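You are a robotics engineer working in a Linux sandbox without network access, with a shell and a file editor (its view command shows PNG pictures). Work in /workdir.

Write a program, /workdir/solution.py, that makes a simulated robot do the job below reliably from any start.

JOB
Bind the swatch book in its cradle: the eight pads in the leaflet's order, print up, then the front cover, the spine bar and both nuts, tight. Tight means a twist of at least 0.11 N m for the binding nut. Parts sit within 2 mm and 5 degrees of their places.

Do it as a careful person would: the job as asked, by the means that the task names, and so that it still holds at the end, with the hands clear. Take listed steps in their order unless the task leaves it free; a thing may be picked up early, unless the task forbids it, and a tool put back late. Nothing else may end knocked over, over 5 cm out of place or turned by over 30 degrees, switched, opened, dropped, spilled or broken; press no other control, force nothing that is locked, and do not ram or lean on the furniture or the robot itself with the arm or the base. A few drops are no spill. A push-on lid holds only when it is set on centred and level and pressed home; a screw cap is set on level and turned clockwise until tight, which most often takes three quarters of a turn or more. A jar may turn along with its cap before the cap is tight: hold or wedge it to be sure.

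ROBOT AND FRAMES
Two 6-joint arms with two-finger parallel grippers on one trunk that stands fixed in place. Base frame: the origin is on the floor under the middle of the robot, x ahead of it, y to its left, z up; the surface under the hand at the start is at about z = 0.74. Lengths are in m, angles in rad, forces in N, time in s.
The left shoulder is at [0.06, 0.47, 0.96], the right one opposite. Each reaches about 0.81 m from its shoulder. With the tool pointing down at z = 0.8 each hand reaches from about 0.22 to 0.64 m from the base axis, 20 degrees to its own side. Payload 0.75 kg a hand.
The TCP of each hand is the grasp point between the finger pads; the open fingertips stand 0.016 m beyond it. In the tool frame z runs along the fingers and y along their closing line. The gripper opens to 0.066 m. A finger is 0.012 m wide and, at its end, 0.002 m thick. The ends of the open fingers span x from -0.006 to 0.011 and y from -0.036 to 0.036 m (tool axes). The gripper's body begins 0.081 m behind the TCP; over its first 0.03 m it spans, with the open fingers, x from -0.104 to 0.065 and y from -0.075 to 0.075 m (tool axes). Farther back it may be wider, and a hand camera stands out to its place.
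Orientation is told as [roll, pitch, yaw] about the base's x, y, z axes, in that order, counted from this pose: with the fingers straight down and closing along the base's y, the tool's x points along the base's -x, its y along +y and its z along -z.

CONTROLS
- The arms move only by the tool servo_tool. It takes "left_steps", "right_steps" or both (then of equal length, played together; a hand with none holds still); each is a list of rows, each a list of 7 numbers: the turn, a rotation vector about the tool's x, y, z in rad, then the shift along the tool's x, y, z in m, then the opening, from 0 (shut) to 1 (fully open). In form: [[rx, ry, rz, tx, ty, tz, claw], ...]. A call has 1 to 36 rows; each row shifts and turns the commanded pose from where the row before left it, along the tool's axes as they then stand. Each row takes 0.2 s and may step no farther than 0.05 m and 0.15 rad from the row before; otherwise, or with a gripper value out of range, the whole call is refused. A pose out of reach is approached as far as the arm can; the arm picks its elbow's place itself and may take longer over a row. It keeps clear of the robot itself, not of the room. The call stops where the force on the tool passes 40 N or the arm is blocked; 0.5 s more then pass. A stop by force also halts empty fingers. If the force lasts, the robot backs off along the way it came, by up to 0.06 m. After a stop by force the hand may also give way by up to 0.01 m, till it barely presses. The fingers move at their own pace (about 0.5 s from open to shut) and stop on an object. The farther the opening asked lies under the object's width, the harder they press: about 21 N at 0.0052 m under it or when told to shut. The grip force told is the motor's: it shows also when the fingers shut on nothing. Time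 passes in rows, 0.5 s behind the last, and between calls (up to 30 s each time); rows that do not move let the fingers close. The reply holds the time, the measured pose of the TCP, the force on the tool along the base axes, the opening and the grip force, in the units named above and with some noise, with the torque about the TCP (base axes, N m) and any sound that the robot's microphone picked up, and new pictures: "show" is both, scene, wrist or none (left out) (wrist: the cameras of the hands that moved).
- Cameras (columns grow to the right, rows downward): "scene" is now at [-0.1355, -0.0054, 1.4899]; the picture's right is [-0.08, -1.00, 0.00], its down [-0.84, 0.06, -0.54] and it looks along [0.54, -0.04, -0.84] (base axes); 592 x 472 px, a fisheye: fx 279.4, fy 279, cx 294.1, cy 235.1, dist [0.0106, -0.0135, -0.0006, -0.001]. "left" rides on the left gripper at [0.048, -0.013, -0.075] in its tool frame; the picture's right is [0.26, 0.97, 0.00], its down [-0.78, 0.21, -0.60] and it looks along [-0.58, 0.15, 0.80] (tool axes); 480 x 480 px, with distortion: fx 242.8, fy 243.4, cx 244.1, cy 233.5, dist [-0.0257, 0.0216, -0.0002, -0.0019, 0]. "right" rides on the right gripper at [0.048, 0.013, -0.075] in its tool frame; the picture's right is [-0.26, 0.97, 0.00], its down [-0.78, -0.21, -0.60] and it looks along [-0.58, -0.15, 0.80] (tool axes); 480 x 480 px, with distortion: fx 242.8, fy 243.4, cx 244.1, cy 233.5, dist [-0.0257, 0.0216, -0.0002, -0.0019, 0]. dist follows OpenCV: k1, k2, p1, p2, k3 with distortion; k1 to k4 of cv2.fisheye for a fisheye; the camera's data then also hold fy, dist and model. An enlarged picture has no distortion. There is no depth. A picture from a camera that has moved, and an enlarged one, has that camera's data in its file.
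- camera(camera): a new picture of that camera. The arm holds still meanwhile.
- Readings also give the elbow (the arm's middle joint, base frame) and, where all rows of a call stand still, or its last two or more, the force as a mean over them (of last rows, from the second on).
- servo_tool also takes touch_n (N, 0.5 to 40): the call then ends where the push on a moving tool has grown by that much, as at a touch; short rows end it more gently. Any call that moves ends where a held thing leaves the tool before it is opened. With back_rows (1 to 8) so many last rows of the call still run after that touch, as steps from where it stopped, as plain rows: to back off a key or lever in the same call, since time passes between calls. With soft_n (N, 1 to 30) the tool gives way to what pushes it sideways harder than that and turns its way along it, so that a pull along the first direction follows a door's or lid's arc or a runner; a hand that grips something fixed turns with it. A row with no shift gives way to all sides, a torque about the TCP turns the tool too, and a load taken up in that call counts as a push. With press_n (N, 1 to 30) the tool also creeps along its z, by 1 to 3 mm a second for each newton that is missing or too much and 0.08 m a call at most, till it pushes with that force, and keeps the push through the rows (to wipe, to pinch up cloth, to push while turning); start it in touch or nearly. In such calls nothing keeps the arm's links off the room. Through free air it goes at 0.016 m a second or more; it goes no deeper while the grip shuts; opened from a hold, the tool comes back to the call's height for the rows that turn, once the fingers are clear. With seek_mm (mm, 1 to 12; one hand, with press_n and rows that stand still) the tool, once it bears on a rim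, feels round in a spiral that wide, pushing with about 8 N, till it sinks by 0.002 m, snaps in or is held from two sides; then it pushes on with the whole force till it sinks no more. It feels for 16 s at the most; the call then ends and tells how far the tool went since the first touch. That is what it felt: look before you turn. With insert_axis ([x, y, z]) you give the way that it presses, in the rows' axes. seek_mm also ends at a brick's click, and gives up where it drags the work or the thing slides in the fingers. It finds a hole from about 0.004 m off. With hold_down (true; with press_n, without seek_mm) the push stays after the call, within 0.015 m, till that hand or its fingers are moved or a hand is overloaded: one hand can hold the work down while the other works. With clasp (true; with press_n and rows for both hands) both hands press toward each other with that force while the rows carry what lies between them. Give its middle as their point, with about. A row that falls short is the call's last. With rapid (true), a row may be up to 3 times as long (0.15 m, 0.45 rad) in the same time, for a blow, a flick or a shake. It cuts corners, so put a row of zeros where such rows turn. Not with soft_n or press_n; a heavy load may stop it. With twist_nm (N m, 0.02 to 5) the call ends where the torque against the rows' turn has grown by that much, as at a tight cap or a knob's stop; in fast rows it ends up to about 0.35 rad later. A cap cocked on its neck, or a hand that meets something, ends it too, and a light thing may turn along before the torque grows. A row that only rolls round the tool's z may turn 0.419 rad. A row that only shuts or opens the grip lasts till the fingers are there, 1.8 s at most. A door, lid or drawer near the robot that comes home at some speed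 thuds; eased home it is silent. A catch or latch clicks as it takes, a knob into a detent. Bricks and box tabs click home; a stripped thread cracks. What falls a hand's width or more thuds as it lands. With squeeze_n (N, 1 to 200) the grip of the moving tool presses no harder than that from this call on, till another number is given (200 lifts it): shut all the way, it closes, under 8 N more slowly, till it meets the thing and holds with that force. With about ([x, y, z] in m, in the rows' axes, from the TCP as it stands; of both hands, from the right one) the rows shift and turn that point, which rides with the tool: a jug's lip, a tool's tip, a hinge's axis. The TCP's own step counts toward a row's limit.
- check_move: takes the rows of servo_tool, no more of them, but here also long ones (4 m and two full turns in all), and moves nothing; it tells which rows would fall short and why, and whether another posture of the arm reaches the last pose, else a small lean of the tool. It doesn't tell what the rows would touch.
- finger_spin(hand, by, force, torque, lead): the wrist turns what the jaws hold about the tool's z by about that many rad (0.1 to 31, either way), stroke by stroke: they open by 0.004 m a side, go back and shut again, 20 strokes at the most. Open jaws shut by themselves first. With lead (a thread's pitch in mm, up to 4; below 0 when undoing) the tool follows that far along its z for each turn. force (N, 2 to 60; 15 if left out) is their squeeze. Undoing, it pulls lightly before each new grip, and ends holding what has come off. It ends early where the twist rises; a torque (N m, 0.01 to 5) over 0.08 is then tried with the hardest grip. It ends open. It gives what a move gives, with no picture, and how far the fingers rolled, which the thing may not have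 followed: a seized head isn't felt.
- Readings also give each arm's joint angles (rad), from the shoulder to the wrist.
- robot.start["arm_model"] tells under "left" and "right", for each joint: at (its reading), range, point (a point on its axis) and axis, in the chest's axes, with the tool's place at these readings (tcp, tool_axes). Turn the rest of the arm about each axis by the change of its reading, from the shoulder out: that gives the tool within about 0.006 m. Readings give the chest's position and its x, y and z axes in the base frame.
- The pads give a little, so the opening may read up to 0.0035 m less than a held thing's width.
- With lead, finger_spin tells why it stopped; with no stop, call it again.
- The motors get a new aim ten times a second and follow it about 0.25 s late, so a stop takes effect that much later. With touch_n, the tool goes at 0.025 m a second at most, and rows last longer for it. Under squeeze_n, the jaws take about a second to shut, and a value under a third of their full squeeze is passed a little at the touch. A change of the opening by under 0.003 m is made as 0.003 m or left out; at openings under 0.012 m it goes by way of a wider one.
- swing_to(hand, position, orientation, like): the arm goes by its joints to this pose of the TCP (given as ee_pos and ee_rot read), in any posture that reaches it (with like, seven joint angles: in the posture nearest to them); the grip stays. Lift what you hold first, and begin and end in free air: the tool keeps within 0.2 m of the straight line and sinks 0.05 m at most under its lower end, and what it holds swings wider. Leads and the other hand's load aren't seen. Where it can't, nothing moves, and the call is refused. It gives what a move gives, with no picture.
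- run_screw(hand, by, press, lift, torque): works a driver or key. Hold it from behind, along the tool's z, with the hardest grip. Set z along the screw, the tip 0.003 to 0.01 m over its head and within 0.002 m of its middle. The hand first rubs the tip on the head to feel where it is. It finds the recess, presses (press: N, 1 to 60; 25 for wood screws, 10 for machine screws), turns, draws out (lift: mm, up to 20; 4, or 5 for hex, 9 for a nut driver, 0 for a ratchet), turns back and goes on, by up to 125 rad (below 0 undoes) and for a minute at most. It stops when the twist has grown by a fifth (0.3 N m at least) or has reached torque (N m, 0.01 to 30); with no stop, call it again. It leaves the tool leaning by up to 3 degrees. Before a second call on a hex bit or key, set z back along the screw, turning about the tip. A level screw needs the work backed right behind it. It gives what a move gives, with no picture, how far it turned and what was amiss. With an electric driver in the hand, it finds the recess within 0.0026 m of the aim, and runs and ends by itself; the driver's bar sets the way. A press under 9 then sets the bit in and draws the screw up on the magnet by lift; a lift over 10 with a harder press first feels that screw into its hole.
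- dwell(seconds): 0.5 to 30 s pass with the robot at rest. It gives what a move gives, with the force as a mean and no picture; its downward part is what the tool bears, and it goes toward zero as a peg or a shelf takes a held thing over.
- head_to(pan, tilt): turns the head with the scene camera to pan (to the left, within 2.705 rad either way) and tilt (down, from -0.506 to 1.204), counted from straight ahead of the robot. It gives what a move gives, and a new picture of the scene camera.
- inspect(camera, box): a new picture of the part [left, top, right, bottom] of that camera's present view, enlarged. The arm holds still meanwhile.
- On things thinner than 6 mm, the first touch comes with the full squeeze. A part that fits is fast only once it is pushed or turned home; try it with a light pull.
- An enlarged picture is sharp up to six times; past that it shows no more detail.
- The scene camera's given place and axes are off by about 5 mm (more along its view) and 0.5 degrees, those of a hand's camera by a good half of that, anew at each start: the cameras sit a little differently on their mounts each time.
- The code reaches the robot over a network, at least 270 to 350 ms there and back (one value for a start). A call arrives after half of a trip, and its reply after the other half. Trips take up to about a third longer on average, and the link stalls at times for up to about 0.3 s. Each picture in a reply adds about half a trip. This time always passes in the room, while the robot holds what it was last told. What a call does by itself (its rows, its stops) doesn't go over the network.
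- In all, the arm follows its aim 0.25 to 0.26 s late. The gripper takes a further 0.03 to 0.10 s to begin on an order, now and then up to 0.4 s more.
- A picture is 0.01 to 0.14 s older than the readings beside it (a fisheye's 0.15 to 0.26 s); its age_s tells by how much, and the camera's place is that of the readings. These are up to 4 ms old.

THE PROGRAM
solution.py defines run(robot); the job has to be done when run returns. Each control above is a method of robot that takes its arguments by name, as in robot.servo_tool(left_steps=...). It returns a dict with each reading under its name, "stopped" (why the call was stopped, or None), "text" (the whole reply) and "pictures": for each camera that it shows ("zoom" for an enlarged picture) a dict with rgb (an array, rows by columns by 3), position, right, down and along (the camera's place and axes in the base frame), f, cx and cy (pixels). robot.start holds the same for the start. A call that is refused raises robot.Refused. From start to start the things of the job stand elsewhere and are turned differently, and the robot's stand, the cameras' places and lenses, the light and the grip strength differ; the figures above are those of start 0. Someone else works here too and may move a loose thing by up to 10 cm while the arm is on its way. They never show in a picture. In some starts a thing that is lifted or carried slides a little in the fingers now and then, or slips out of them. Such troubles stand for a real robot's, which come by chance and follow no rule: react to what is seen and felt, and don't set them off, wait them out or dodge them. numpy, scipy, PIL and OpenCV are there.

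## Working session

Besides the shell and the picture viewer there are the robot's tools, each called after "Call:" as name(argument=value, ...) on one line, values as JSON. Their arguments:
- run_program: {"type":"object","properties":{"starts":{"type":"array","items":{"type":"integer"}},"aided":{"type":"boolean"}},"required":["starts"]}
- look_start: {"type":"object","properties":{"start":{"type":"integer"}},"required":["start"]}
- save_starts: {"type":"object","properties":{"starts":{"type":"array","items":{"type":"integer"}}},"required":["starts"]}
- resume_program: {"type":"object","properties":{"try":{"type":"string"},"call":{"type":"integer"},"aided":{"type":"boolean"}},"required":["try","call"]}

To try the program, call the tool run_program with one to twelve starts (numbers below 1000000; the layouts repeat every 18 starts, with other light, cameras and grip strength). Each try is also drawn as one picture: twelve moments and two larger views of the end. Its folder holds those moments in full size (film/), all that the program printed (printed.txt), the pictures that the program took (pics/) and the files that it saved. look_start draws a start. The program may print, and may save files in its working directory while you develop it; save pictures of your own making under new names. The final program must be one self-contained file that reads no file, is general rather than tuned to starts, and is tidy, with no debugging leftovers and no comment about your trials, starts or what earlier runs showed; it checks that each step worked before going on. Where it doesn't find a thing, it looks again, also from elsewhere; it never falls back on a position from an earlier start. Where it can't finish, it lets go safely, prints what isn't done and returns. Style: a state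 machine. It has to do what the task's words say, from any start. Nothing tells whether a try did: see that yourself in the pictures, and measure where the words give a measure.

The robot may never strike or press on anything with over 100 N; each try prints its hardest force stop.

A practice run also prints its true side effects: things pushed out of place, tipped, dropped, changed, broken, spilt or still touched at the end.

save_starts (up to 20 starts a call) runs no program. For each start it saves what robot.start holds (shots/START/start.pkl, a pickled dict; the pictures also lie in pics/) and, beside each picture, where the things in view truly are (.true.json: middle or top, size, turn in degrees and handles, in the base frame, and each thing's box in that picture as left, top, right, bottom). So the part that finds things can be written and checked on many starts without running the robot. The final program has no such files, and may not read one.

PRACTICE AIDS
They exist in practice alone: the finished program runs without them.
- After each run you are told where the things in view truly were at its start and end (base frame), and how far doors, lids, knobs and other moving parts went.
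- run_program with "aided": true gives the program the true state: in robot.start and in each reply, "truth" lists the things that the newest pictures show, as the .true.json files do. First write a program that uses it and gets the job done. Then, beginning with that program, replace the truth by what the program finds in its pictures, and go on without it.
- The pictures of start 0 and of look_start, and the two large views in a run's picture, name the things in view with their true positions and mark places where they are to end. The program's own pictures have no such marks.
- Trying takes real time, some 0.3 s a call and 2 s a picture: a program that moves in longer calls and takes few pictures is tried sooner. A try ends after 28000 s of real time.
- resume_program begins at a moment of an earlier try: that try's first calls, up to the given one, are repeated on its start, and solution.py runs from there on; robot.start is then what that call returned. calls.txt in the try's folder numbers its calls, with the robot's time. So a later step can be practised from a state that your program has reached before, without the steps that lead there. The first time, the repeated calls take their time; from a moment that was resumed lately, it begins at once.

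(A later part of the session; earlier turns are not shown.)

```bash
cd /workdir && cat src/e_find.py src/f_grasp.py
```

```text
# ---------------------------------------------------------------- finding the parts from the head

TABLE_Z, REST_Z, RAIL_Z, BACK_Z, RAIL_PITCH = 0.74, 0.746, 0.758, 0.765, 0.084


class Plan:
    """The table as from straight above, put together from several views; rows run along x, columns along y."""

    def __init__(self, views, z, low, high, cell):
        self.low, self.cell, self.z = np.array(low), cell, z
        x, y = np.meshgrid(np.arange(low[0], high[0], cell), np.arange(low[1], high[1], cell), indexing="ij")
        points = np.stack([x, y, np.full_like(x, z)], -1)
        total, weight = np.zeros(x.shape + (3,), np.float32), np.zeros(x.shape, np.float32)
        for view in views:
            uv = view.project(points)
            w = np.minimum(uv, np.array(view.rgb.shape[1::-1]) - 1 - uv).min(-1).astype(np.float32) * view.shows(uv)
            total += view.colours(uv) * w[..., None]
            weight += w
        self.known = weight > 0
        self.image = total / np.maximum(weight, 1e-6)[..., None]
        seen = self.image[self.known]
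        plain = seen[np.ptp(np.log(seen + 10), axis=1) < 0.35]
        self.grey = np.median(plain[plain.sum(1) > np.percentile(plain.sum(1), 30)], axis=0)
        self.image[~self.known] = self.grey

    def point(self, row, column):
        return self.low + self.cell * np.array([row, column])

    def plates(self, shapes, count):
        """For each shape, the poses at which the picture has the most of its outline."""
        image = np.sqrt(self.image + 8)
        height, width = image.shape[:2]
        side = int(np.hypot(height, width))
        found = [[] for _ in shapes]
        for yaw in np.radians(np.arange(-180, 0, 3.0)):
            c, s = np.cos(yaw), np.sin(yaw)
            A = np.array([[s, c, 0], [c, -s, 0]])
            A[:, 2] = np.array([width, height]) / 2 - A[:, :2] @ [side / 2, side / 2]
            turned = cv2.warpAffine(image, A, (side, side), flags=cv2.INTER_LINEAR | cv2.WARP_INVERSE_MAP, borderMode=cv2.BORDER_REPLICATE)
            inside = cv2.warpAffine(self.known.astype(np.uint8), A, (side, side), flags=cv2.WARP_INVERSE_MAP)
            along, across = cv2.Sobel(turned, -1, 1, 0, scale=0.125), cv2.Sobel(turned, -1, 0, 1, scale=0.125)
            for shape, best in zip(shapes, found):
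                a, b = round(shape.length / 2 / self.cell), round(shape.width / 2 / self.cell)
                long = self.edge_strength(across, (a // 2, 1))
                short = self.edge_strength(along, (1, 3 * b // 2))
                score = sum(np.roll(long, (i * b, j * a // 4), (0, 1)) for i in (1, -1) for j in (3, 1, -1, -3)) / 12
                score = inside * (score + (np.roll(short, a, 1) + np.roll(short, -a, 1)) / 6)
                if shape is BAR:
                    face = cv2.blur(turned, (3 * a // 2, b)) / np.sqrt(self.grey + 8)
                    score *= (face.min(-1) > 0.92) & (np.ptp(face, axis=-1) < 0.15)
                for v, u in zip(*np.nonzero((score > 0.45) & (score == cv2.dilate(score, np.ones((15, 15)))))):
                    column, row = A @ [u, v, 1]
                    best.append((score[v, u], *self.point(row, column), yaw))
        return [self.distinct(best, count) for best in found]

    def tint(self, colour):
        return np.log((colour + 10) / (self.grey + 10))

    def name(self, colour):
        """The pad or cover that has a colour, or None."""
        gap, name = min((colour_gap(self.tint(colour), name), name) for name in PAD_COLOURS + ["cover"])
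        return name if gap < 0.45 else None

    def patches(self, name, count):
        """The poses of patches of about a plate's length that are more like a named colour than what lies around them."""
        gaps, found = colour_gap(self.tint(self.image), name), []
        for level in np.arange(0.1, 0.5, 0.03):
            mask = cv2.morphologyEx(((gaps < level) & self.known).astype(np.uint8), cv2.MORPH_OPEN, np.ones((4, 4)))
            for outline in cv2.findContours(mask, cv2.RETR_EXTERNAL, cv2.CHAIN_APPROX_SIMPLE)[0]:
                corners = self.low + self.cell * (cv2.boxPoints(cv2.minAreaRect(outline))[:, ::-1] - 0.5)
                width, length = sorted(corners[[0, 2]] - corners[1], key=np.linalg.norm)
                if 0.12 < np.linalg.norm(length) < 0.18 and 0.015 < np.linalg.norm(width) < 0.085:
                    fill = cv2.contourArea(outline) * self.cell ** 2 / np.linalg.norm(length) / np.linalg.norm(width)
                    found.append((fill - 0.3 * level, *corners.mean(0), np.arctan2(length[1], length[0])))
        return self.distinct(found, count)

    def spots(self, count):
        """Small spots that are more like brass than nearly all that lies around them."""
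        tint = self.tint(self.image)
        brass = np.clip(np.minimum(tint[..., 0], tint[..., 1] + 0.05) - tint[..., 2], 0, 1.2).astype(np.float32)
        brass = cv2.GaussianBlur(brass, (0, 0), 0.003 / self.cell)
        around = np.sort([np.roll(brass, np.round(way[:2] / self.cell).astype(int), (0, 1)) for way in ring(0, 0.018, 16)[0]], axis=0)
        score = cv2.GaussianBlur(brass - around[-3], (0, 0), 1.0) * (brass > 0.4)
        peaks = np.nonzero((score > 0.1) & (score == cv2.dilate(score, np.ones((9, 9)))))
        return self.distinct([(score[r, c], *self.point(r, c), 0.0) for r, c in zip(*peaks)], count)

    def locate(self, view, spread):
        """The camera pose near the view's own at which its colours agree best with the plan's, and how well."""
        def marks(image):
            log = np.log(image + 15)
            return log - 0.7 * log.mean(-1, keepdims=True)

        rows, columns = np.nonzero(self.known[::4, ::4])
        points = np.column_stack([self.low + 4 * self.cell * np.column_stack([rows, columns]), np.full(len(rows), self.z)])
        near = view.shows(view.project(points), -40) & (unit(points - view.pose[:3, 3]) @ view.pose[:3, 2] > 0.6)
        if near.sum() < 100:
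            return view.pose, 0.0
        keep = np.flatnonzero(near)[::1 + near.sum() // 1200]
        points = points[keep]
        expected = marks(cv2.GaussianBlur(self.image, (0, 0), 1.5))[4 * rows[keep], 4 * columns[keep]]
        seen = marks(cv2.GaussianBlur(view.image, (0, 0), 3))
        random = np.random.default_rng(0)
        mean, scatter = np.zeros(6), np.diag(np.square(spread))
        for count in [500] + 11 * [120]:
            trials = random.multivariate_normal(mean, scatter, count)
            uv = view.pixels(np.array([apply(inverse(view.pose @ small(x)), points) for x in trials]))
            w = view.shows(uv)[..., None].astype(np.float32)
            a, b = cv2.remap(seen, uv.astype(np.float32), None, cv2.INTER_NEAREST), expected[None]
            a, b = [w * (m - (w * m).sum(1, keepdims=True) / (w.sum(1, keepdims=True) + 1)) for m in (a, b)]
            score = (a * b).sum((1, 2)) / np.sqrt((a * a).sum((1, 2)) * (b * b).sum((1, 2)) + 1e-6)
            best = trials[np.argsort(0.004 * np.square(trials / spread).sum(1) - score)[:16]]
            scatter = 0.3 * scatter + 0.7 * np.cov(best.T) + 0.2 * np.outer(best.mean(0) - mean, best.mean(0) - mean)
            mean = best.mean(0)
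        return view.pose @ small(mean), score.max()

    @staticmethod
    def edge_strength(gradient, window):
        g = cv2.blur(gradient, window)
        g = cv2.dilate(cv2.transform(g * g, np.ones((1, 3))), np.ones((3, 1) if window[1] == 1 else (1, 3)))
        return g / (g + 0.35 ** 2)

    @staticmethod
    def distinct(found, count):
        kept = []
        for _, x, y, yaw in sorted(found, reverse=True):
            if len(kept) < count and all(np.hypot(x - k[0], y - k[1]) > 0.012 for k in kept):
                kept.append((x, y, yaw))
        return kept


COLOURS = {"purple": (0.0, -0.64, 0.05), "blue": (-0.75, -0.14, 0.37), "green": (-0.69, -0.02, -0.52),
           "yellow": (0.5, 0.45, -0.6), "orange": (0.45, 0.03, -0.7), "red": (0.4, -0.78, -0.62),
           "pink": (0.45, 0.12, 0.33), "white": (0.53, 0.56, 0.58), "cover": (-0.65, -0.6, -0.52),
           "brass": (-0.1, -0.25, -1.0)}
PAD_COLOURS = list(COLOURS)[:8]


def colour_gap(tint, name):
    """How unlike a named colour a tint is; tints are logarithms of a colour over the table's."""
    d = tint - COLOURS[name]
    return np.hypot(np.linalg.norm(d - d.mean(-1, keepdims=True), axis=-1), 0.6 * d.mean(-1))


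def sighted(views, shape, M, reach=7):
    """Fits a flat-lying part; gives its pose, a grade from 0 to 1, and its colour."""
    views = [v for v in views if v.shows(v.project(M[:3, 3]), 0)]
    if not views:
        return M, 0.0, np.zeros(3)
    M, fit = fit_part(views, shape, M, ON_TABLE * [0.004, 0.004, 1, 1, 1, 0.04], reach)
    k = int(np.argmax([s.share for s in fit.searches]))
    colour = face_colour(views[k], shape, inverse(views[k].pose) @ M)
    if colour is None:
        return M, 0.0, np.zeros(3)
    marks = fit.support(k, (POST,)) if shape is BACK else fit.support(k, (HOLE,))
    return levelled(M), min(fit.support(k, (RIM,)) + 0.1, marks + 0.35, 1.0), colour


def bored(view, M, colour):
    """Whether a nut's face shows one colour all round a darker bore."""
    uv = view.project(apply(M, np.vstack([np.zeros(3), NUT.face])))
    tints = np.log((view.colours(uv) + 20) / (colour + 20))
    return view.shows(uv).all() and tints[0, :2].mean() < -0.3 and np.abs(tints[1:]).max() < 0.3


def find_parts(plan, views, ground):
    """All parts that lie in view, as {name: [pose, ...]} with the likeliest first."""
    plates, bars = plan.plates([PAD, BAR], 18)
    seen = []
    for x, y, yaw in plates:
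        M, grade, colour = max((sighted(views, PAD, flat(x, y, RAIL_Z + PAD.thickness, yaw + turn)) for turn in (0, np.pi)),
                               key=lambda s: s[1])
        name = plan.name(colour)
        if name != "cover":
            seen += [(name, M, grade)] * (name is not None)
            continue
        back = max((sighted(views, BACK, flat(x + dx, y, BACK_Z, yaw)) for dx in (-0.004, 0.004)), key=lambda s: s[1])
        if back[1] > 0.7:
            seen.append(("back", *back[:2]))
        else:
            seen.append(("cover", *sighted(views, COVER, flat(*M[:2, 3], RAIL_Z + COVER.thickness, yaw_of(M)))[:2]))
    for x, y, yaw in bars[:8]:
        seen.append(("bar", *sighted(views, BAR, flat(x, y, RAIL_Z + BAR.thickness, yaw))[:2]))
    eye = views[0].pose[:3, 3]
    for x, y, _ in plan.spots(20):
        heights = np.arange(TABLE_Z + 0.09, TABLE_Z - 0.0005, -0.002)
        centres = eye + np.outer((eye[2] - heights - 0.007) / (eye[2] - plan.z), [x, y, plan.z] - eye)
        k = np.argmax(ground.under(centres) > heights - 0.001)
        M, grade, colour = sighted(views, NUT, flat(*centres[k, :2], heights[k] + NUT.thickness, 0), 5)
        if grade and colour_gap(plan.tint(colour), "brass") < 0.7 and any(bored(view, M, colour) for view in views):
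            seen.append(("nut", M, grade + 0.3))
    found = {}
    for name, M, grade in sorted(seen, key=lambda s: -s[2]):
        if grade > 0.7 and all(np.linalg.norm((M - N)[:2, 3]) > 0.015 for N in found.get(name, [])):
            found.setdefault(name, []).append(M)
    return found


def find_stray(plan, views, shape, name):
    """The pose of a plate that may lie at any height and tilted, or None."""
    places = plan.plates([BAR], 5)[0] if shape is BAR else plan.patches(name, 3)
    best = 0.7, None
    for x, y, yaw in places:
        M = flat(x, y, plan.z, yaw)
        view = min(views, key=lambda v: np.abs(v.project(M[:3, 3]) - np.array(v.rgb.shape[1::-1]) / 2).max())
        colour = face_colour(view, shape, inverse(view.pose) @ M)
        if colour is None or shape.dull and plan.name(colour) != name:
            continue
        across = unit(np.cross(view.pose[:3, 3] - M[:3, 3], M[:3, 0])) @ M[:3, :3]
        for pitch, roll, turn in product((0, 0.2, -0.2), (0, 0.25, -0.25, 0.5, -0.5), (0, np.pi)[:2 - (shape is BAR)]):
            guess = M @ frame(rot(pitch * across) @ rot(roll * EX) @ rot(turn * EZ))
            N, fit = fit_part([view], shape, guess, np.array([0.02, 0.02, 0.02, 0.15, 0.1, 0.06]), 12)
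            grade = 0.6 * fit.support(0, (RIM,)) + 0.4 * fit.support(0, (HOLE,)) - 0.1 * tilt_of(N)
            grade -= 20 * max(0.0, TABLE_Z - 0.003 - apply(N, shape.hull)[:, 2].min())
            if grade > best[0]:
                best = grade, N
    note("stray", name, len(places), best[0], None if best[1] is None else (best[1][:3, 3] * 1e3, np.degrees(rotvec(levelled(best[1])[:3, :3].T @ best[1][:3, :3])), np.degrees(yaw_of(best[1]))))  #DEV
    if best[1] is not None: snap("stray", min(views, key=lambda v: np.abs(v.project(best[1][:3, 3]) - 296).max()), (shape, best[1]))  #DEV
    return best[1]


def read_leaflet(view):
    """The pads' colours as panels 2 to 9 of the leaflet show them and the leaflet's corners in the picture, or None."""
    light = cv2.GaussianBlur(view.image.min(-1), (0, 0), 0.8)
    readings = []
    for level in np.percentile(light, 98) * np.arange(0.92, 0.6, -0.04):
        paper = cv2.morphologyEx((light > level).astype(np.uint8), cv2.MORPH_CLOSE, np.ones((5, 5)))
        paper = cv2.drawContours(paper, cv2.findContours(paper, cv2.RETR_EXTERNAL, cv2.CHAIN_APPROX_NONE)[0], -1, 1, -1)
        outlines = cv2.findContours(cv2.morphologyEx(paper, cv2.MORPH_OPEN, np.ones((31, 31))), cv2.RETR_EXTERNAL, cv2.CHAIN_APPROX_NONE)[0]
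        if not outlines:
            continue
        outline = max(outlines, key=cv2.contourArea)[:, 0]
        corners = np.float32([outline[np.argmax(outline @ way)] for way in ((-1, -1), (1, -1), (1, 1), (-1, 1))])
        if cv2.contourArea(corners) < 0.05 * light.size:
            continue
        sheet = cv2.warpPerspective(view.image, cv2.getPerspectiveTransform(corners, np.float32([[0, 0], [500, 0], [500, 400], [0, 400]])), (500, 400))
        white = np.percentile(sheet.reshape(-1, 3), 75, axis=0)
        tints = []
        for panel in range(1, 9):
            u, v = 58 + 96 * (panel % 5), 99 + 114 * (panel // 5)
            tints.append(np.log((np.median(sheet[v - 4:v + 5, u - 18:u + 19], axis=(0, 1)) + 10) / (white + 10)) + 0.5)
        gaps = np.array([[colour_gap(tint, name) for name in PAD_COLOURS] for tint in tints])
        panels, colours = linear_sum_assignment(gaps)
        readings.append((gaps[panels, colours].max(), [PAD_COLOURS[k] for k in colours], corners))
    best = min(readings, key=lambda r: r[0], default=None)
    return best[1:] if best and best[0] < 0.4 else None


class Head:
    """The scene camera. Its axes, levelled on the pads, are the table's axes for everything else."""

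    AIMS = [(-0.1, 0.8), (0.1, 0.7), (-0.3, 0.9)]

    def __init__(self, robot):
        self.robot, self.error, self.turns, self.levelled = robot, np.eye(4), 0, False
        self.whole = self.leaflet = self.plan = None

    def turn(self):
        """Takes the next of its aims."""
        pan, tilt = self.AIMS[self.turns % len(self.AIMS)]
        self.turns += 1
        self.whole = View(self.robot.head_to(pan=pan, tilt=tilt)["pictures"]["scene"])

    def zoom(self, point, half):
        size = np.array(self.whole.rgb.shape[1::-1])
        u, v = np.clip(self.whole.project(np.array(point, float)), half, size - half).astype(int).tolist()
        view = View(self.robot.inspect(camera="scene", box=[u - half, v - half, u + half, v + half])["pictures"]["zoom"])
        view.pose = self.whole.pose @ self.error @ inverse(self.whole.pose) @ view.pose
        if self.leaflet is not None:
            view.cover(self.leaflet @ view.pose[:3, :3], 3)
        return view

    def aside(self, seen, point):
        """How far a point lies from the line of sight to another."""
        eye = self.views[0].pose[:3, 3]
        return np.linalg.norm(np.cross(unit(seen - eye), point - eye))

    def read_order(self):
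        view = self.zoom([0.8, 0.02, 0.87], 100)
        reading = read_leaflet(view)
        if reading:
            self.leaflet = view.rays(reading[1])
            return reading[0]
        return None

    def survey(self, ground):
        self.views = [self.zoom([0.49, y, 0.76], 70) for y in (0.24, -0.07, -0.38)]
        return self.find(ground)

    def find(self, ground):
        self.plan = Plan(self.views, 0.762, (0.22, -0.6), (0.82, 0.5), 0.002)
        return find_parts(self.plan, self.views, ground)

    def level(self, names, found, ground):
        """Levels the camera on the named pads, and finds the parts anew."""
        for _ in range(2):
            self.tilt([found[name][0] for name in names if name in found])
            found = self.find(ground)
        self.levelled = True
        return found

    def tilt(self, pads):
        """Corrects the camera's height and tilt so that pads on their rails come out at their true size."""
        eye = self.views[0].pose[:3, 3].copy()
        H, g = np.diag(1 / np.square([0.008, 0.01, 0.01])), np.zeros(3)
        for M in pads:
            N, _ = fit_part([v for v in self.views if v.shows(v.project(M[:3, 3]), 30)], PAD, M, np.array([0.03] * 3 + [0.01, 0.01, 0.04]), 4)
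            lever = np.array([1, N[1, 3] - eye[1], eye[0] - N[0, 3]]) / 0.001
            H += np.outer(lever, lever)
            g += lever * (M[2, 3] - N[2, 3]) / 0.001
        x = np.linalg.solve(H, g)
        change = shift(eye) @ small([0, 0, x[0], x[1], x[2], 0]) @ shift(-eye)
        self.error = inverse(self.whole.pose) @ change @ self.whole.pose @ self.error
        self.leaflet = self.leaflet @ change[:3, :3].T
        for view in self.views:
            view.pose = change @ view.pose


# ---------------------------------------------------------------- choosing grasps

TOE = shift(Fingers.TOE)
UNDERSIDE = np.array([[x, side * y, z] for side in (1, -1) for x, y, z in (
    (-0.103, 0.021, -0.095), (-0.07, 0.021, -0.085), (-0.045, 0.02, -0.075), (-0.03, 0.075, -0.081))])
OPEN_FINGERS = np.array([[x, side * y, z] for side in (1, -1) for x, y, z in ((0.0, 0.02, 0.015), (-0.006, 0.024, 0.0), (0.01, 0.02, 0.015))])


class Ground:
    """How high things stand on the table: boxes given by the pose of their top face, their length and their width."""

    def __init__(self, level, boxes=()):
        self.level, self.boxes = level, [(inverse(levelled(M)), np.array([length, width]) / 2, M[2, 3]) for M, length, width in boxes]

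    def under(self, points, near=0.0):
        height = np.full(len(points), self.level)
        for back, half, top in self.boxes:
            height = np.where((np.abs(apply(back, points)[:, :2]) < half + near).all(1), np.maximum(height, top), height)
        return height

    def clearance(self, points, near):
        return (points[:, 2] - self.under(points, near)).min()


def plate_grasp(shape, end, offset, lean, side, room):
    """The tool's pose in a plate's axes, gripping its long edges with the fingers pointing along end * x.

    offset is from the middle toward the hand, side tips the wrist toward -y, and room is what is free under the plate."""
    R = leaning(0 if end > 0 else np.pi, lean, end * side)
    drop = (shape.width * np.cos(side) + shape.thickness * abs(np.sin(side))) * abs(np.sin(side))
    depth = min(max(0.0035, shape.thickness + 0.002 - drop / 2), shape.thickness + room - drop - 0.0005)
    if depth < min(0.003, 0.8 * shape.thickness):
        return None
    down = unit(R[2, 1] * R[:, 1] - EZ)
    toe = np.array([-end * offset, 0, -shape.thickness / 2]) + down * (depth - shape.thickness / 2 + drop / 2) / np.cos(side)
    return frame(R, toe) @ inverse(TOE)


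def nut_grasp(lean, depth=0.01):
    """The tool's pose in a nut's axes; x is the way the fingers lean."""
    return frame(leaning(0, lean), -depth * EZ) @ inverse(TOE)


def strain(arm, tool, ground):
    """A cost for a tool pose: how near it is to the arm's limits, and its housing to the things on the table."""
    clear = ground.clearance(apply(tool, UNDERSIDE), 0.012)
    if clear < 0.001:
        return np.inf
    q = arm.joints_for(tool, 0.001)
    margin = arm.margin(q)
    if margin < 0.012:
        return np.inf
    straight = max(0.0, 0.9 - q[2] + arm.chain.crook) / 0.15
    return (max(0.0, 0.09 - margin) / 0.025) ** 2 + straight ** 2 + (max(0.0, 0.02 - clear) / 0.01) ** 2


def best_grasp(arm, shape, poses, room, nearest=0.0):
    """The cost and the grasp that suit an arm best for a plate at all of these poses, no nearer to its middle than given."""
    sides = (0, 3, 6, 10, 14, 18) if shape.width < 0.03 else (0, 3, 6, 8)
    options = sorted(((side * np.sqrt(shape.width) / 0.9) ** 2 + ((offset - 0.03) / 0.022) ** 2 + ((lean - 30) / 12) ** 2, offset, lean, side)
                     for offset in shape.grips if offset >= nearest for lean in (24, 30, 35, 39, 43, 47, 52) for side in sides)
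    end = np.sign(arm.inward * poses[0][1, 0])
    toward = np.sign(poses[0][:3, 1] @ (poses[0][:3, 3] - arm.chain.shoulder))
    best, ground = (np.inf, None), Ground(RAIL_Z + PAD.thickness)
    for cost, offset, lean, side in options:
        if cost >= best[0]:
            break
        grasp = plate_grasp(shape, end, offset, np.radians(lean), np.radians(toward * side), room)
        for M in poses if grasp is not None else ():
            if cost < best[0]:
                cost += strain(arm, M @ grasp, ground)
        if grasp is not None and cost < best[0]:
            best = cost, grasp
            chosen = offset, lean, side  #DEV
    note("  grasp", arm.hand, len(poses), best[0], chosen if best[1] is not None else None)  #DEV
    return best


def crowding(tool, width, ground):
    """A cost for how deep the fingers would stick in other things, when nearly shut on a width and when open."""
    outline = np.linspace([Fingers.TOE, Fingers.TOP], [Fingers.HEEL, Fingers.BACK], 8).reshape(-1, 3)
    cost = 0.0
    for gap, allowed in ((0.002, 0.0015), (0.009, 0.004)):
        points = apply(tool, np.vstack([Fingers(width + 2 * gap).corners(outline, side) for side in (1, -1)]))
        cost += (max(0.0, -ground.clearance(points, 0.002) - allowed) / allowed) ** 2
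    return min(cost, 10 + np.sqrt(cost))


def stray_grasp(arm, shape, M, places, ground):
    """The cost, the grasp and the place that suit an arm best to take a fallen plate to one of some level places."""
    options = []
    for end, offset, lean, side, room in product((1, -1), (0.0, 0.018, *shape.grips), (12, 22, 30, 38, 44, 50), range(-24, 25, 6), (0.0, 0.04)):
        grasp = plate_grasp(shape, end, offset, np.radians(lean), np.radians(side), room)
        if grasp is not None:
            cost = (side / 6) ** 2 + ((offset - 0.03) / 0.03) ** 2 + ((lean - 30) / 15) ** 2 + (room == 0)
            options.append((cost + crowding(M @ grasp, shape.width, ground), grasp))
    best = np.inf, None, None
    for cost, grasp in sorted(options, key=lambda o: o[0]):
        if cost >= best[0]:
            break
        cost += strain(arm, M @ grasp, ground)
        for N in places if cost < best[0] else ():
            total = cost + strain(arm, N @ grasp, ground) + np.linalg.norm(M - N) + 10 * max(0.0, N[0, 3] - 0.5)
            best = min(best, (total, grasp, N), key=lambda b: b[0])
    return best


def best_azimuth(arm, point, lean, ground):
    """The cost and the nut's axes that suit an arm best for a nut whose top is at a point."""
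    options = []
    for degrees in range(-30, 121, 5):
        M = flat(*point, arm.inward * np.radians(degrees))
        tool = M @ nut_grasp(lean)
        crowded = sum(ground.clearance(apply(tool, OPEN_FINGERS), near) < 0 for near in (0.0, 0.004, 0.008))
        options.append((strain(arm, tool, ground) + 3 * crowded + ((degrees - 70) / 60) ** 2, M))
    return min(options, key=lambda o: o[0])


def best_stroke(arm, point, ground):
    """The cost, the lean, and the first and last azimuth of the best clockwise swing with the fingertips at a point."""
    azimuths = np.sort(arm.inward * np.radians(np.arange(-10, 111, 2.0)))[::-1]
    best = np.inf, None, None
    for lean in np.radians([25, 33, 40, 46, 50, 54]):
        tools = [flat(*point, a) @ nut_grasp(lean, 0.0) for a in azimuths]
        costs = np.array([strain(arm, tool, ground) for tool in tools])
        rolls = np.array([arm.joints_for(tool, 0.001)[5] for tool in tools])
        for count in (24, 20, 16, 13, 11, 9, 7):
            for k in range(len(azimuths) - count):
                part = slice(k, k + count + 1)
                cost = costs[part].max() + 40 * (24 / count - 1) / 3 + ((lean - 0.58) / 0.2) ** 2
                if cost < best[0] and np.ptp(rolls[part]) < 2:
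                    best = cost, lean, azimuths[[k, k + count]]
    return best


class Winder:
    """Turns a nut on its post by swinging the leaning hand to and fro about it. End 0 is where a stroke begins.

    The fingers slip over a tight nut with a twist that rises and falls, so the twist is read thrice on the way."""

    OPEN = 0.52

    def __init__(self, arm, point, lean, azimuths):
        self.arm, self.grasp, self.azimuths = arm, nut_grasp(lean, 0.0), azimuths
        self.spots, self.leads = np.array([point, point]), np.zeros((2, 3))
        self.free_twists, self.resistance = [], 0.0

    @property
    def tight(self):
        return self.resistance > 0.25

    def pose(self, share, offset):
        weights = np.array([1 - share, share])
        return flat(*(weights @ self.spots + offset), weights @ self.azimuths) @ self.grasp

    def swing(self, end, lift):
        """Swings to one end with the fingertips lifted by so much; gives the twists on the way, about the post and against a clockwise turn."""
        arm, twists = self.arm, []
        shares = np.linspace(1 - end, end, 2 + int(np.ptp(self.azimuths) / 0.115))[1:]
        for part in np.array_split(shares, 3 if end == 1 and lift <= 0 else 1):
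            if arm.follow([arm.joints_for(self.pose(share, self.leads[end] + lift * EZ)) for share in part], 0.04, free=False, squeeze_n=200):
                raise Trouble(f"the {arm.hand} arm met something")
            twists.append((arm.moment + np.cross(arm.tool[:3, 3] - self.spots[1], arm.force))[2])
        return np.array(twists)

    def practise(self, end, lift=0.0, gain=0.7):
        """Swings with open fingers and makes up for the miss in later swings; True if they stand well."""
        self.arm.claw = self.OPEN
        twists = self.swing(end, lift)
        self.free_twists += [twists] * (len(twists) == 3)
        miss = self.spots[end] + lift * EZ - (self.arm.tool @ TOE)[:3, 3]
        self.leads[end] = np.clip(self.leads[end] + gain * np.clip(miss, -0.005, 0.005), -0.012, 0.012)
        note("  practise", end, lift, miss * 1e3, self.leads[end] * 1e3, twists)  #DEV
        return np.hypot(*miss[:2]) < 0.002 and abs(miss[2]) < 0.0015

    def stroke(self, loose):
        """Grips and turns. Unless the nut is known to be loose, sums up what the twist has beyond that of free swings and their scatter."""
        self.arm.claw = 0.0
        twists = self.swing(1, -0.001)
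        if abs(self.arm.width - NUT.width) > 0.005:
            raise Trouble("the nut isn't in the fingers")
        excess = (twists - np.median(self.free_twists, axis=0)).max()
        self.resistance = 0.0 if loose else max(0.0, self.resistance + min(excess - 0.1, 0.15))
        self.free_twists += [twists] * int(self.resistance == 0)
        note("  stroke", (self.spots[1] - (self.arm.tool @ TOE)[:3, 3]) * 1e3, twists, self.arm.width, "excess", excess, self.resistance)  #DEV
```

```bash
cd /workdir && sed -n 1,330p src/g_job.py
```

```text
# ---------------------------------------------------------------- the job

NUTS = {"first nut": -POST_X, "second nut": POST_X, "first nut again": -POST_X}
PITCH = 0.0008


def shape_of(name):
    return NUT if name in NUTS else {"cover": COVER, "bar": BAR, "back": BACK}.get(name, PAD)


def distance(A, B):
    return np.linalg.norm((A - B)[:2, 3])


def on_rail(shape, M):
    return tilt_of(M) < 0.06 and abs(M[2, 3] - shape.thickness - RAIL_Z) < 0.005


class Binder:
    """The state machine. Each state does one step, checks it and returns the next state."""

    TRIES = 8

    def __init__(self, robot):
        self.robot = robot
        self.arms = [Arm(robot, "left"), Arm(robot, "right")]
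        self.head = Head(robot)
        self.todo = ["pads", "cover", "bar", *NUTS]
        self.parts, self.nuts, self.rails, self.misses = {}, [], [], []
        self.stacked, self.top, self.troubles, self.turns = 0.0, BACK, 0, 0.0
        self.arm = self.placer = self.seer = self.origin = self.drawn = None
        self.calibrated = self.on_post = False

    @property
    def shape(self):
        return shape_of(self.todo[0])

    def use(self, arm):
        """Makes an arm the working one, with the other out of its way."""
        for other in self.arms:
            if other is not arm:
                other.park()
        self.arm = arm

    def missed(self, M):
        """How often the present part wasn't got at a place."""
        return sum(distance(M, N) < 0.01 for N in self.misses)

    def done(self):
        self.parts.pop(self.todo.pop(0), None)
        self.on_post = self.todo == ["first nut again"]
        self.troubles, self.misses, self.turns = 0, [], self.turns * self.on_post
        return self.choose

    # -- looking

    def find(self):
        """Updates where the parts lie from the head's pictures; gives the names of those that are needed now and not seen."""
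        if self.todo[0] == "pads":
            self.todo[:1] = self.head.read_order() or ["pads"]
        if self.todo[0] == "pads":
            return ["leaflet"]
        found = self.head.survey(self.ground())
        plates = [name for name in self.todo if name not in (*NUTS, "rest")] + ["back"] * (self.top is BACK)
        if not self.head.levelled and all(name in found for name in plates):
            found = self.head.level([name for name in plates if shape_of(name) is PAD], found, self.ground())
        for poses in found.values():
            poses.sort(key=lambda M: self.missed(M) // 2)
        needed = plates[:1] if self.calibrated else plates
        for name in needed:
            if self.head.levelled and name != "back" and (name not in found or self.missed(found[name][0])):
                stray = find_stray(self.head.plan, self.head.views, shape_of(name), name)
                found.update({} if stray is None else {name: [stray]})
        self.parts.update({name: found[name][0] for name in plates if name in found})
        if self.todo[0] not in NUTS:
            return [name for name in needed if name not in found]
        self.nuts = []
        for M in found.get("nut", []):
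            posts = [x for x in NUTS.values()
                     if self.head.aside(M[:3, 3], apply(self.parts["back"], [x, POST_Y, POST_HEIGHT + 0.006])) < 0.014]
            self.on_post |= NUTS[self.todo[0]] in posts
            self.nuts += [] if posts else [M]
        return [] if self.nuts or self.on_post else ["nut"]

    def survey(self):
        self.use(None)
        if self.head.whole is None or len(self.misses) > 1:
            self.head.turn()
        for _ in Head.AIMS:
            missing = self.find()
            note("survey", missing, {k: np.round(M[:3, 3], 3).tolist() for k, M in self.parts.items()}, [M[:3, 3] * 1e3 for M in self.nuts]); keep("plan", self.head.plan.image if self.head.plan else np.zeros((9, 9, 3)))  #DEV
            truth_all(self)  #DEV
            if not missing:
                return self.choose if self.calibrated else self.calibrate
            self.head.turn()
        raise Trouble("not found: " + ", ".join(missing))

    def sight(self, arm):
        """Finds a hand's camera from the parts in its picture, and refits the arm's errors."""
        view = arm.look()
        guesses = [self.head.plan.locate(view, np.repeat([0.012, 0.045], 3) * (0.5 if arm.sightings else 1))[0], view.pose]
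        best = 0, None, None
        for view.pose in guesses:
            names = [name for name, M in self.parts.items() if name != "back" and 0.03 < (inverse(view.pose) @ M)[2, 3] < 0.35
                     and view.shows(view.project(apply(M, shape_of(name).face))).mean() > 0.4]
            for reach in (18, 8) if names else ():
                fit = Fit([(view, shape_of(name), lambda x, M=self.parts[name]: inverse(view.pose @ small(x)) @ M) for name in names],
                          np.repeat([0.015, 0.08], 3), reach)
                view.pose = view.pose @ small(fit.x)
            support = [fit.support(k, (RIM,)) for k in range(len(names))]
            if sum(support) > best[0] and np.median(support) > 0.6:
                best = sum(support), view.pose, fit.information
        note("sight", arm.hand, best[0], None if best[1] is None else gap(arm.tool @ arm.mount, best[1]) * 1e3)  #DEV
        if best[1] is not None:
            arm.sightings.append((arm.q.copy(), *best[1:]))
            arm.refit()

    def calibrate(self):
        """Lets both hands look at the parts from several sides, to learn where they truly are."""
        before = dict(self.parts)
        for arm in self.arms:
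            self.use(arm)
            arm.sightings, arm.errors = [], 0 * arm.errors
            own = sorted((M[:3, 3] for name, M in self.parts.items() if shape_of(name) is PAD), key=lambda p: arm.inward * p[1])[:4]
            near, far = min(own, key=lambda p: p[0]), max(own, key=lambda p: p[0])
            middle, book = self.parts["bar"][:3, 3], self.parts["back"][:3, 3]
            looks = [((near + far) / 2, 0.13, 0.0, 0.6), (near, 0.1, 0.4, 0.4), (0.3 * near + 0.7 * far, 0.09, -0.6, 0.7),
                     (middle - [0.02, 0.04 * arm.inward, 0], 0.1, 0.0, 0.65), ((book + middle) / 2 - 0.08 * arm.inward * EY, 0.12, -0.5, 0.8),
                     ((near + far) / 2, 0.1, -1.2, 0.6)]
            for point, height, turn, lean in looks:
                arm.travel(frame(leaning(arm.inward * (np.pi / 2 + turn), lean), point + height * EZ))
                arm.mounted = arm.mounted or arm.measure_mount()
                if arm.mounted:
                    self.sight(arm)
            note(arm.hand, "errors", arm.errors * 1e3)  #DEV
        self.use(None)
        missing = self.find()
        note("moved", missing, {k: np.round(gap(M, self.parts[k])[[0, 1, 5]] * 1e3, 1).tolist() for k, M in before.items() if distance(M, self.parts[k]) > 0.001}); keep("plan", self.head.plan.image)  #DEV
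        if missing or any(distance(M, self.parts[name]) > 0.004 for name, M in before.items() if name != "back"):
            raise Trouble("things were moved while the hands looked at them")
        if any(len(arm.sightings) < 4 for arm in self.arms):
            raise Trouble("a hand's camera doesn't show the parts")
        self.calibrated, self.troubles = True, 0
        return self.choose

    def see(self, arm, shape, M, spread, reach, tag, least=0.65):
        """A part's pose by a hand's picture, looked for around M with a spread along and about its axes; None if it isn't there."""
        view, spread = arm.look(), np.array(spread)
        for other in self.arms:
            if other is not arm and other.held is not None:
                Fingers(other.width).hide(view, inverse(view.pose) @ other.tool)
        steps = [2 * sign * np.eye(6)[k] * spread for k in (1, 0, 4, 5, 2, 3) if spread[k] > 0.001 for sign in (1, -1)]
        best = 0.0, None
        for step in [np.zeros(6)] + steps:
            N, fit = fit_part([view], shape, M @ small(step), spread, reach)
            share = 0.5 if shape is NUT else 0.25
            grade = (1 - share) * fit.support(0, (RIM,)) + share * fit.support(0, (HOLE,))
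            if grade > best[0] + 0.02:
                best = grade, N
            if grade > 0.84:
                break
        note(tag, arm.hand, gap(M, best[1] if best[1] is not None else M) * 1e3, best[0], "*" if step.any() else "", None if tag != "above" or best[1] is None else face_colour(view, shape, inverse(view.pose) @ best[1])); snap(tag, view, (shape, best[1] if best[1] is not None else M))  #DEV
        return best[1] if best[0] > least else None

    def see_held(self, reach=8):
        """Finds how the part lies in the working hand."""
        arm, shape = self.arm, self.shape
        spread = [0.002, 0.002, 0.0002, 0.005, 0.005, 1e-5] if shape is NUT else [0.003, 0.003, 0.003, 0.05, 0.05, 0.03]
        M = self.see(arm, shape, arm.tool @ arm.held, spread, reach, "held", 0.5 if shape is NUT else 0.65)
        if M is None or abs(arm.width - shape.width) > 0.005:
            raise Trouble(f"the {self.todo[0]} has left its place in the fingers")
        arm.held = inverse(arm.tool) @ M

    def seat(self, shape, height):
        """A plate's pose on the posts with its underside at a height over the back cover."""
        return self.parts["back"] @ shift(0, POST_Y - shape.hole_y, height + shape.thickness)

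    def see_book(self, arm, top, stacked, places=(-POST_X, POST_X)):
        """Finds the top of a stack and the posts at some places as this arm sees them; True if all of them are there."""
        view, book = arm.look(), self.parts["back"]
        eye, tips = inverse(view.pose), shift(sum(places), POST_Y, POST_HEIGHT)
        for x in {-POST_X, POST_X} - set(places):
            view.cover(apply(eye @ book @ shift(x, POST_Y, stacked + NUT.thickness), np.vstack([NUT.hull, NUT.hull + 0.005 * EZ])), 3)
        if arm.held is not None:
            view.cover(apply(eye @ arm.tool @ arm.held, self.shape.hull), 3)
        layers = [(top, stacked)] + [(BarredCover(), stacked - BAR.thickness)] * (top is BAR)
        loose = [np.array([0.0006, 0.0006, 0.001, 0.02, 0.01, 0.009]) * {BACK: 0.01, BAR: 0.6}.get(top, 1)] * len(layers)

        def place(x):
            return book @ tips @ small(x[:6]) @ inverse(tips)

        def lying(x, k):
            shape, height = layers[k]
            return place(x) @ shift(0, POST_Y - shape.hole_y, height) @ small(x[6 * k + 6:6 * k + 12])

        fit = Fit([(view, Posts(stacked, [post]), lambda x: eye @ place(x)) for post in places]
                  + [(view, shape, lambda x, k=k: eye @ lying(x, k)) for k, (shape, _) in enumerate(layers)],
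                  np.concatenate([[0.003, 0.003, 0.002, 0.005, 0.005, 0.015], *loose]), 12)
        posts = [fit.support(k, (POST, TIP)) for k in range(len(places))]
        note("book", arm.hand, fit.x[:12] * 1e3, [fit.support(len(places) + k, (RIM,)) for k in range(len(layers))], posts)  #DEV
        snap("book", view, *[(shape, lying(fit.x, k)) for k, (shape, _) in enumerate(layers)], *[(Posts(stacked, places), place(fit.x))] * bool(places))  #DEV
        if fit.support(len(places), (RIM,)) < 0.6 or min(posts, default=1) < 0.35:
            return False
        self.parts["back"], self.seer = levelled(place(fit.x) @ tips) @ inverse(tips), arm if len(places) > 1 else None
        return True

    def viewpoint(self, arm, tool):
        """A tool pose over the book, tipped up about its camera as far as it takes to have both posts well in view."""
        eye = shift((tool @ arm.mount)[:3, 3])
        tips = apply(self.parts["back"], Posts(0.0).feet + POST_HEIGHT * EZ)
        for pitch in np.arange(0.0, 0.35, 0.03):
            M = eye @ frame(rot(pitch * unit(np.cross(tool[:3, 2], EZ)))) @ inverse(eye) @ tool
            X = apply(inverse(M @ arm.mount), tips)
            if (np.abs(X[:, :2]) < 0.72 * X[:, 2:]).all():
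                break
        return M

    def visit_book(self, arm, top, stacked, grasp):
        """Looks at the book from one place after another, near those for a grasp; True once it is seen as expected."""
        self.use(arm)
        arm.claw = 1.0
        for along, aside, up in ((0.0, 0.0, 0.035), (0.01, -0.012, 0.045), (-0.01, 0.008, 0.028)):
            arm.travel(self.viewpoint(arm, self.seat(PAD, POST_HEIGHT + up) @ shift(along, aside, 0) @ grasp), 0.85)
            if self.see_book(arm, top, stacked):
                return True
        return False

    def ground(self, nuts=(), plates=()):
        """What is known to stand on the table, with nuts whose tops are at some poses and some plates that still lie on their rails."""
        boxes = [(M, 0.022, 0.022) for M in nuts] + [(self.parts[name], shape_of(name).length, shape_of(name).width) for name in plates]
        for M in self.rails + [self.parts[name] @ shift(0, 0, -shape_of(name).thickness) for name in plates]:
            boxes += [(M, RAIL.length, RAIL.width), (M @ shift(0, 0, REST_Z - RAIL_Z), 0.12, RAIL_PITCH)]
        if "back" in self.parts:
            book = self.parts["back"]
            boxes += [(book @ shift(0, 0, 0.005), 0.18, 0.08), (book @ shift(0, 0, self.stacked - 0.003 * (self.top is BAR)), 0.15, 0.052)]
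            boxes += [(book @ shift(x, POST_Y, POST_HEIGHT), 0.004, 0.004) for x in (-POST_X, POST_X) if plates]
        return Ground(TABLE_Z, boxes)

    # -- taking and leaving

    def take(self, arm, shape, M, grasp):
        """Comes down on a part that lies at about M, and grips it."""
        nut, fallen = shape is NUT, self.placer is None and shape is not NUT
        arm.claw = arm.claw_for(shape, 0.008)
        arm.travel(shift(0, 0, 0.027) @ M @ grasp)
        spread = [0.005, 0.005, 0.0002, 0.003, 0.003, 1e-5] if nut else [0.005, 0.005, 0.003, 0.015, 0.015, 0.04]
        N = self.see(arm, shape, M, [0.006, 0.006, 0.005, 0.08, 0.04, 0.04] if fallen else spread, 16, "above")
        if N is not None:
            arm.hover(shift(0, 0, 0.011 if nut else 0.009) @ N @ grasp @ TOE, TOE, (0.0015, 0.003, 0.02, 0.05) if nut else (0.002, 0.004, 0.025, 0.02))
            N = self.see(arm, shape, N, [0.002, 0.002, 0.0002, 0.003, 0.003, 1e-5] if nut else [0.003, 0.003, 0.002, 0.015, 0.015, 0.02], 8, "down")
        if N is None:
            self.misses.append(M)
            raise Trouble(f"the {self.todo[0]} isn't where it was")
        if not arm.sink(TOE, (N @ grasp @ TOE)[2, 3]) and fallen:
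            arm.rise(-0.005)  # so that the fingertip stays on the ground while the slanted jaws shut
        note("at grasp", gap(N @ grasp, arm.tool) * 1e3)  #DEV
        arm.fingers(0.0, 5, squeeze_n=200 if nut else 14)
        note("width", arm.width); fallen and snap("gripped", arm.look(), (shape, N))  #DEV
        if abs(arm.width - shape.width) > 0.005:
            self.misses.append(M)
            raise Trouble(f"the {self.todo[0]} isn't in the fingers")
        arm.held = inverse(arm.tool) @ N

    @staticmethod
    def release(arm, rise=0.035):
        arm.fingers(min(1.0, (arm.width + 0.014) / arm.FULL_WIDTH))
        arm.held = None
        arm.rise(rise)

    def put_down(self, goal):
        """Sets the part in the working hand down with its top at a pose."""
        arm = self.arm
        arm.travel(shift(0, 0, 0.02) @ goal @ inverse(arm.held))
        arm.hover(shift(0, 0, 0.006) @ goal, arm.held, (0.0015, 0.003, 0.03, 0.04))
        arm.sink(arm.held, goal[2, 3] - 0.001, 0.004)
        self.release(arm)

    def choose(self):
        if SHORT[0]: shorten(self)  #DEV
        if not self.todo:
            return self.finish
        if self.todo[0] in NUTS:
            return self.screw if self.on_post else self.choose_nut
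        return self.return_rest if self.todo[0] == "rest" else self.choose_plate

    def pick(self):
        self.use(self.picker)
        self.take(self.arm, self.shape, self.origin, self.grasp)
        if self.shape in (PAD, COVER) and on_rail(self.shape, self.origin) and all(distance(M, self.origin) > 0.06 for M in self.rails):
            self.rails.append(levelled(self.origin) @ shift(0, 0, -self.shape.thickness))
        self.arm.rise(0.035)
        self.see_held(16)
        if self.shape is NUT:
            return self.set_nut if self.placer else self.relay_nut
        if self.placer is None:
            return self.relay_plate
        return self.thread if self.placer is self.arm else self.hand_over

    # -- plates

    def choose_plate(self):
        """Settles which arm picks the next plate and which one threads it, and how they grip it."""
        shape, self.origin = self.shape, self.parts[self.todo[0]]
        if self.rails and (self.missed(self.origin) or not on_rail(shape, self.origin)):
            return self.choose_stray
        seats = [self.seat(shape, height + 0.003) for height in (self.stacked, POST_HEIGHT)]
        room = max(0.0, self.origin[2, 3] - shape.thickness - REST_Z - 0.001)
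        plans = []
        for arm, other in (self.arms, self.arms[::-1]):
            cost, grasp = best_grasp(arm, shape, [self.origin] + seats, min(room, 0.006))
            plans.append((cost, arm, grasp, arm, grasp))
            if cost > 5:
                (first, picking), (second, placing) = best_grasp(arm, shape, [self.origin], room, 0.05), best_grasp(other, shape, seats, 0.006)
                plans.append((first + second + 4 + 50 * (first > 9), arm, picking, other, placing))
        cost, self.picker, self.grasp, self.placer, self.placing = min(plans, key=lambda p: p[0])
        if cost > 50 and shape is PAD and self.drawn is None and self.free_rail() is not None:
            return self.draw_rest
        if np.isinf(cost):
            raise Trouble(f"the {self.todo[0]} is out of reach")
        if self.seer is not self.placer and not self.visit_book(self.placer, self.top, self.stacked, self.placing):
            raise Trouble("the book isn't as it was")
        return self.pick

    def choose_stray(self):
        """Settles how a plate that has fallen gets back on an emptied rail."""
        shape, others = self.shape, [name for name in self.todo[1:] if name in self.parts]
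        places = [M @ shift(0, 0, shape.thickness) @ flat(0, 0, 0, turn) for M in self.rails for turn in (0, np.pi)[:1 + (shape is BAR)]]
        plans = [(*stray_grasp(arm, shape, self.origin, places, self.ground(plates=others)), arm) for arm in self.arms]
```

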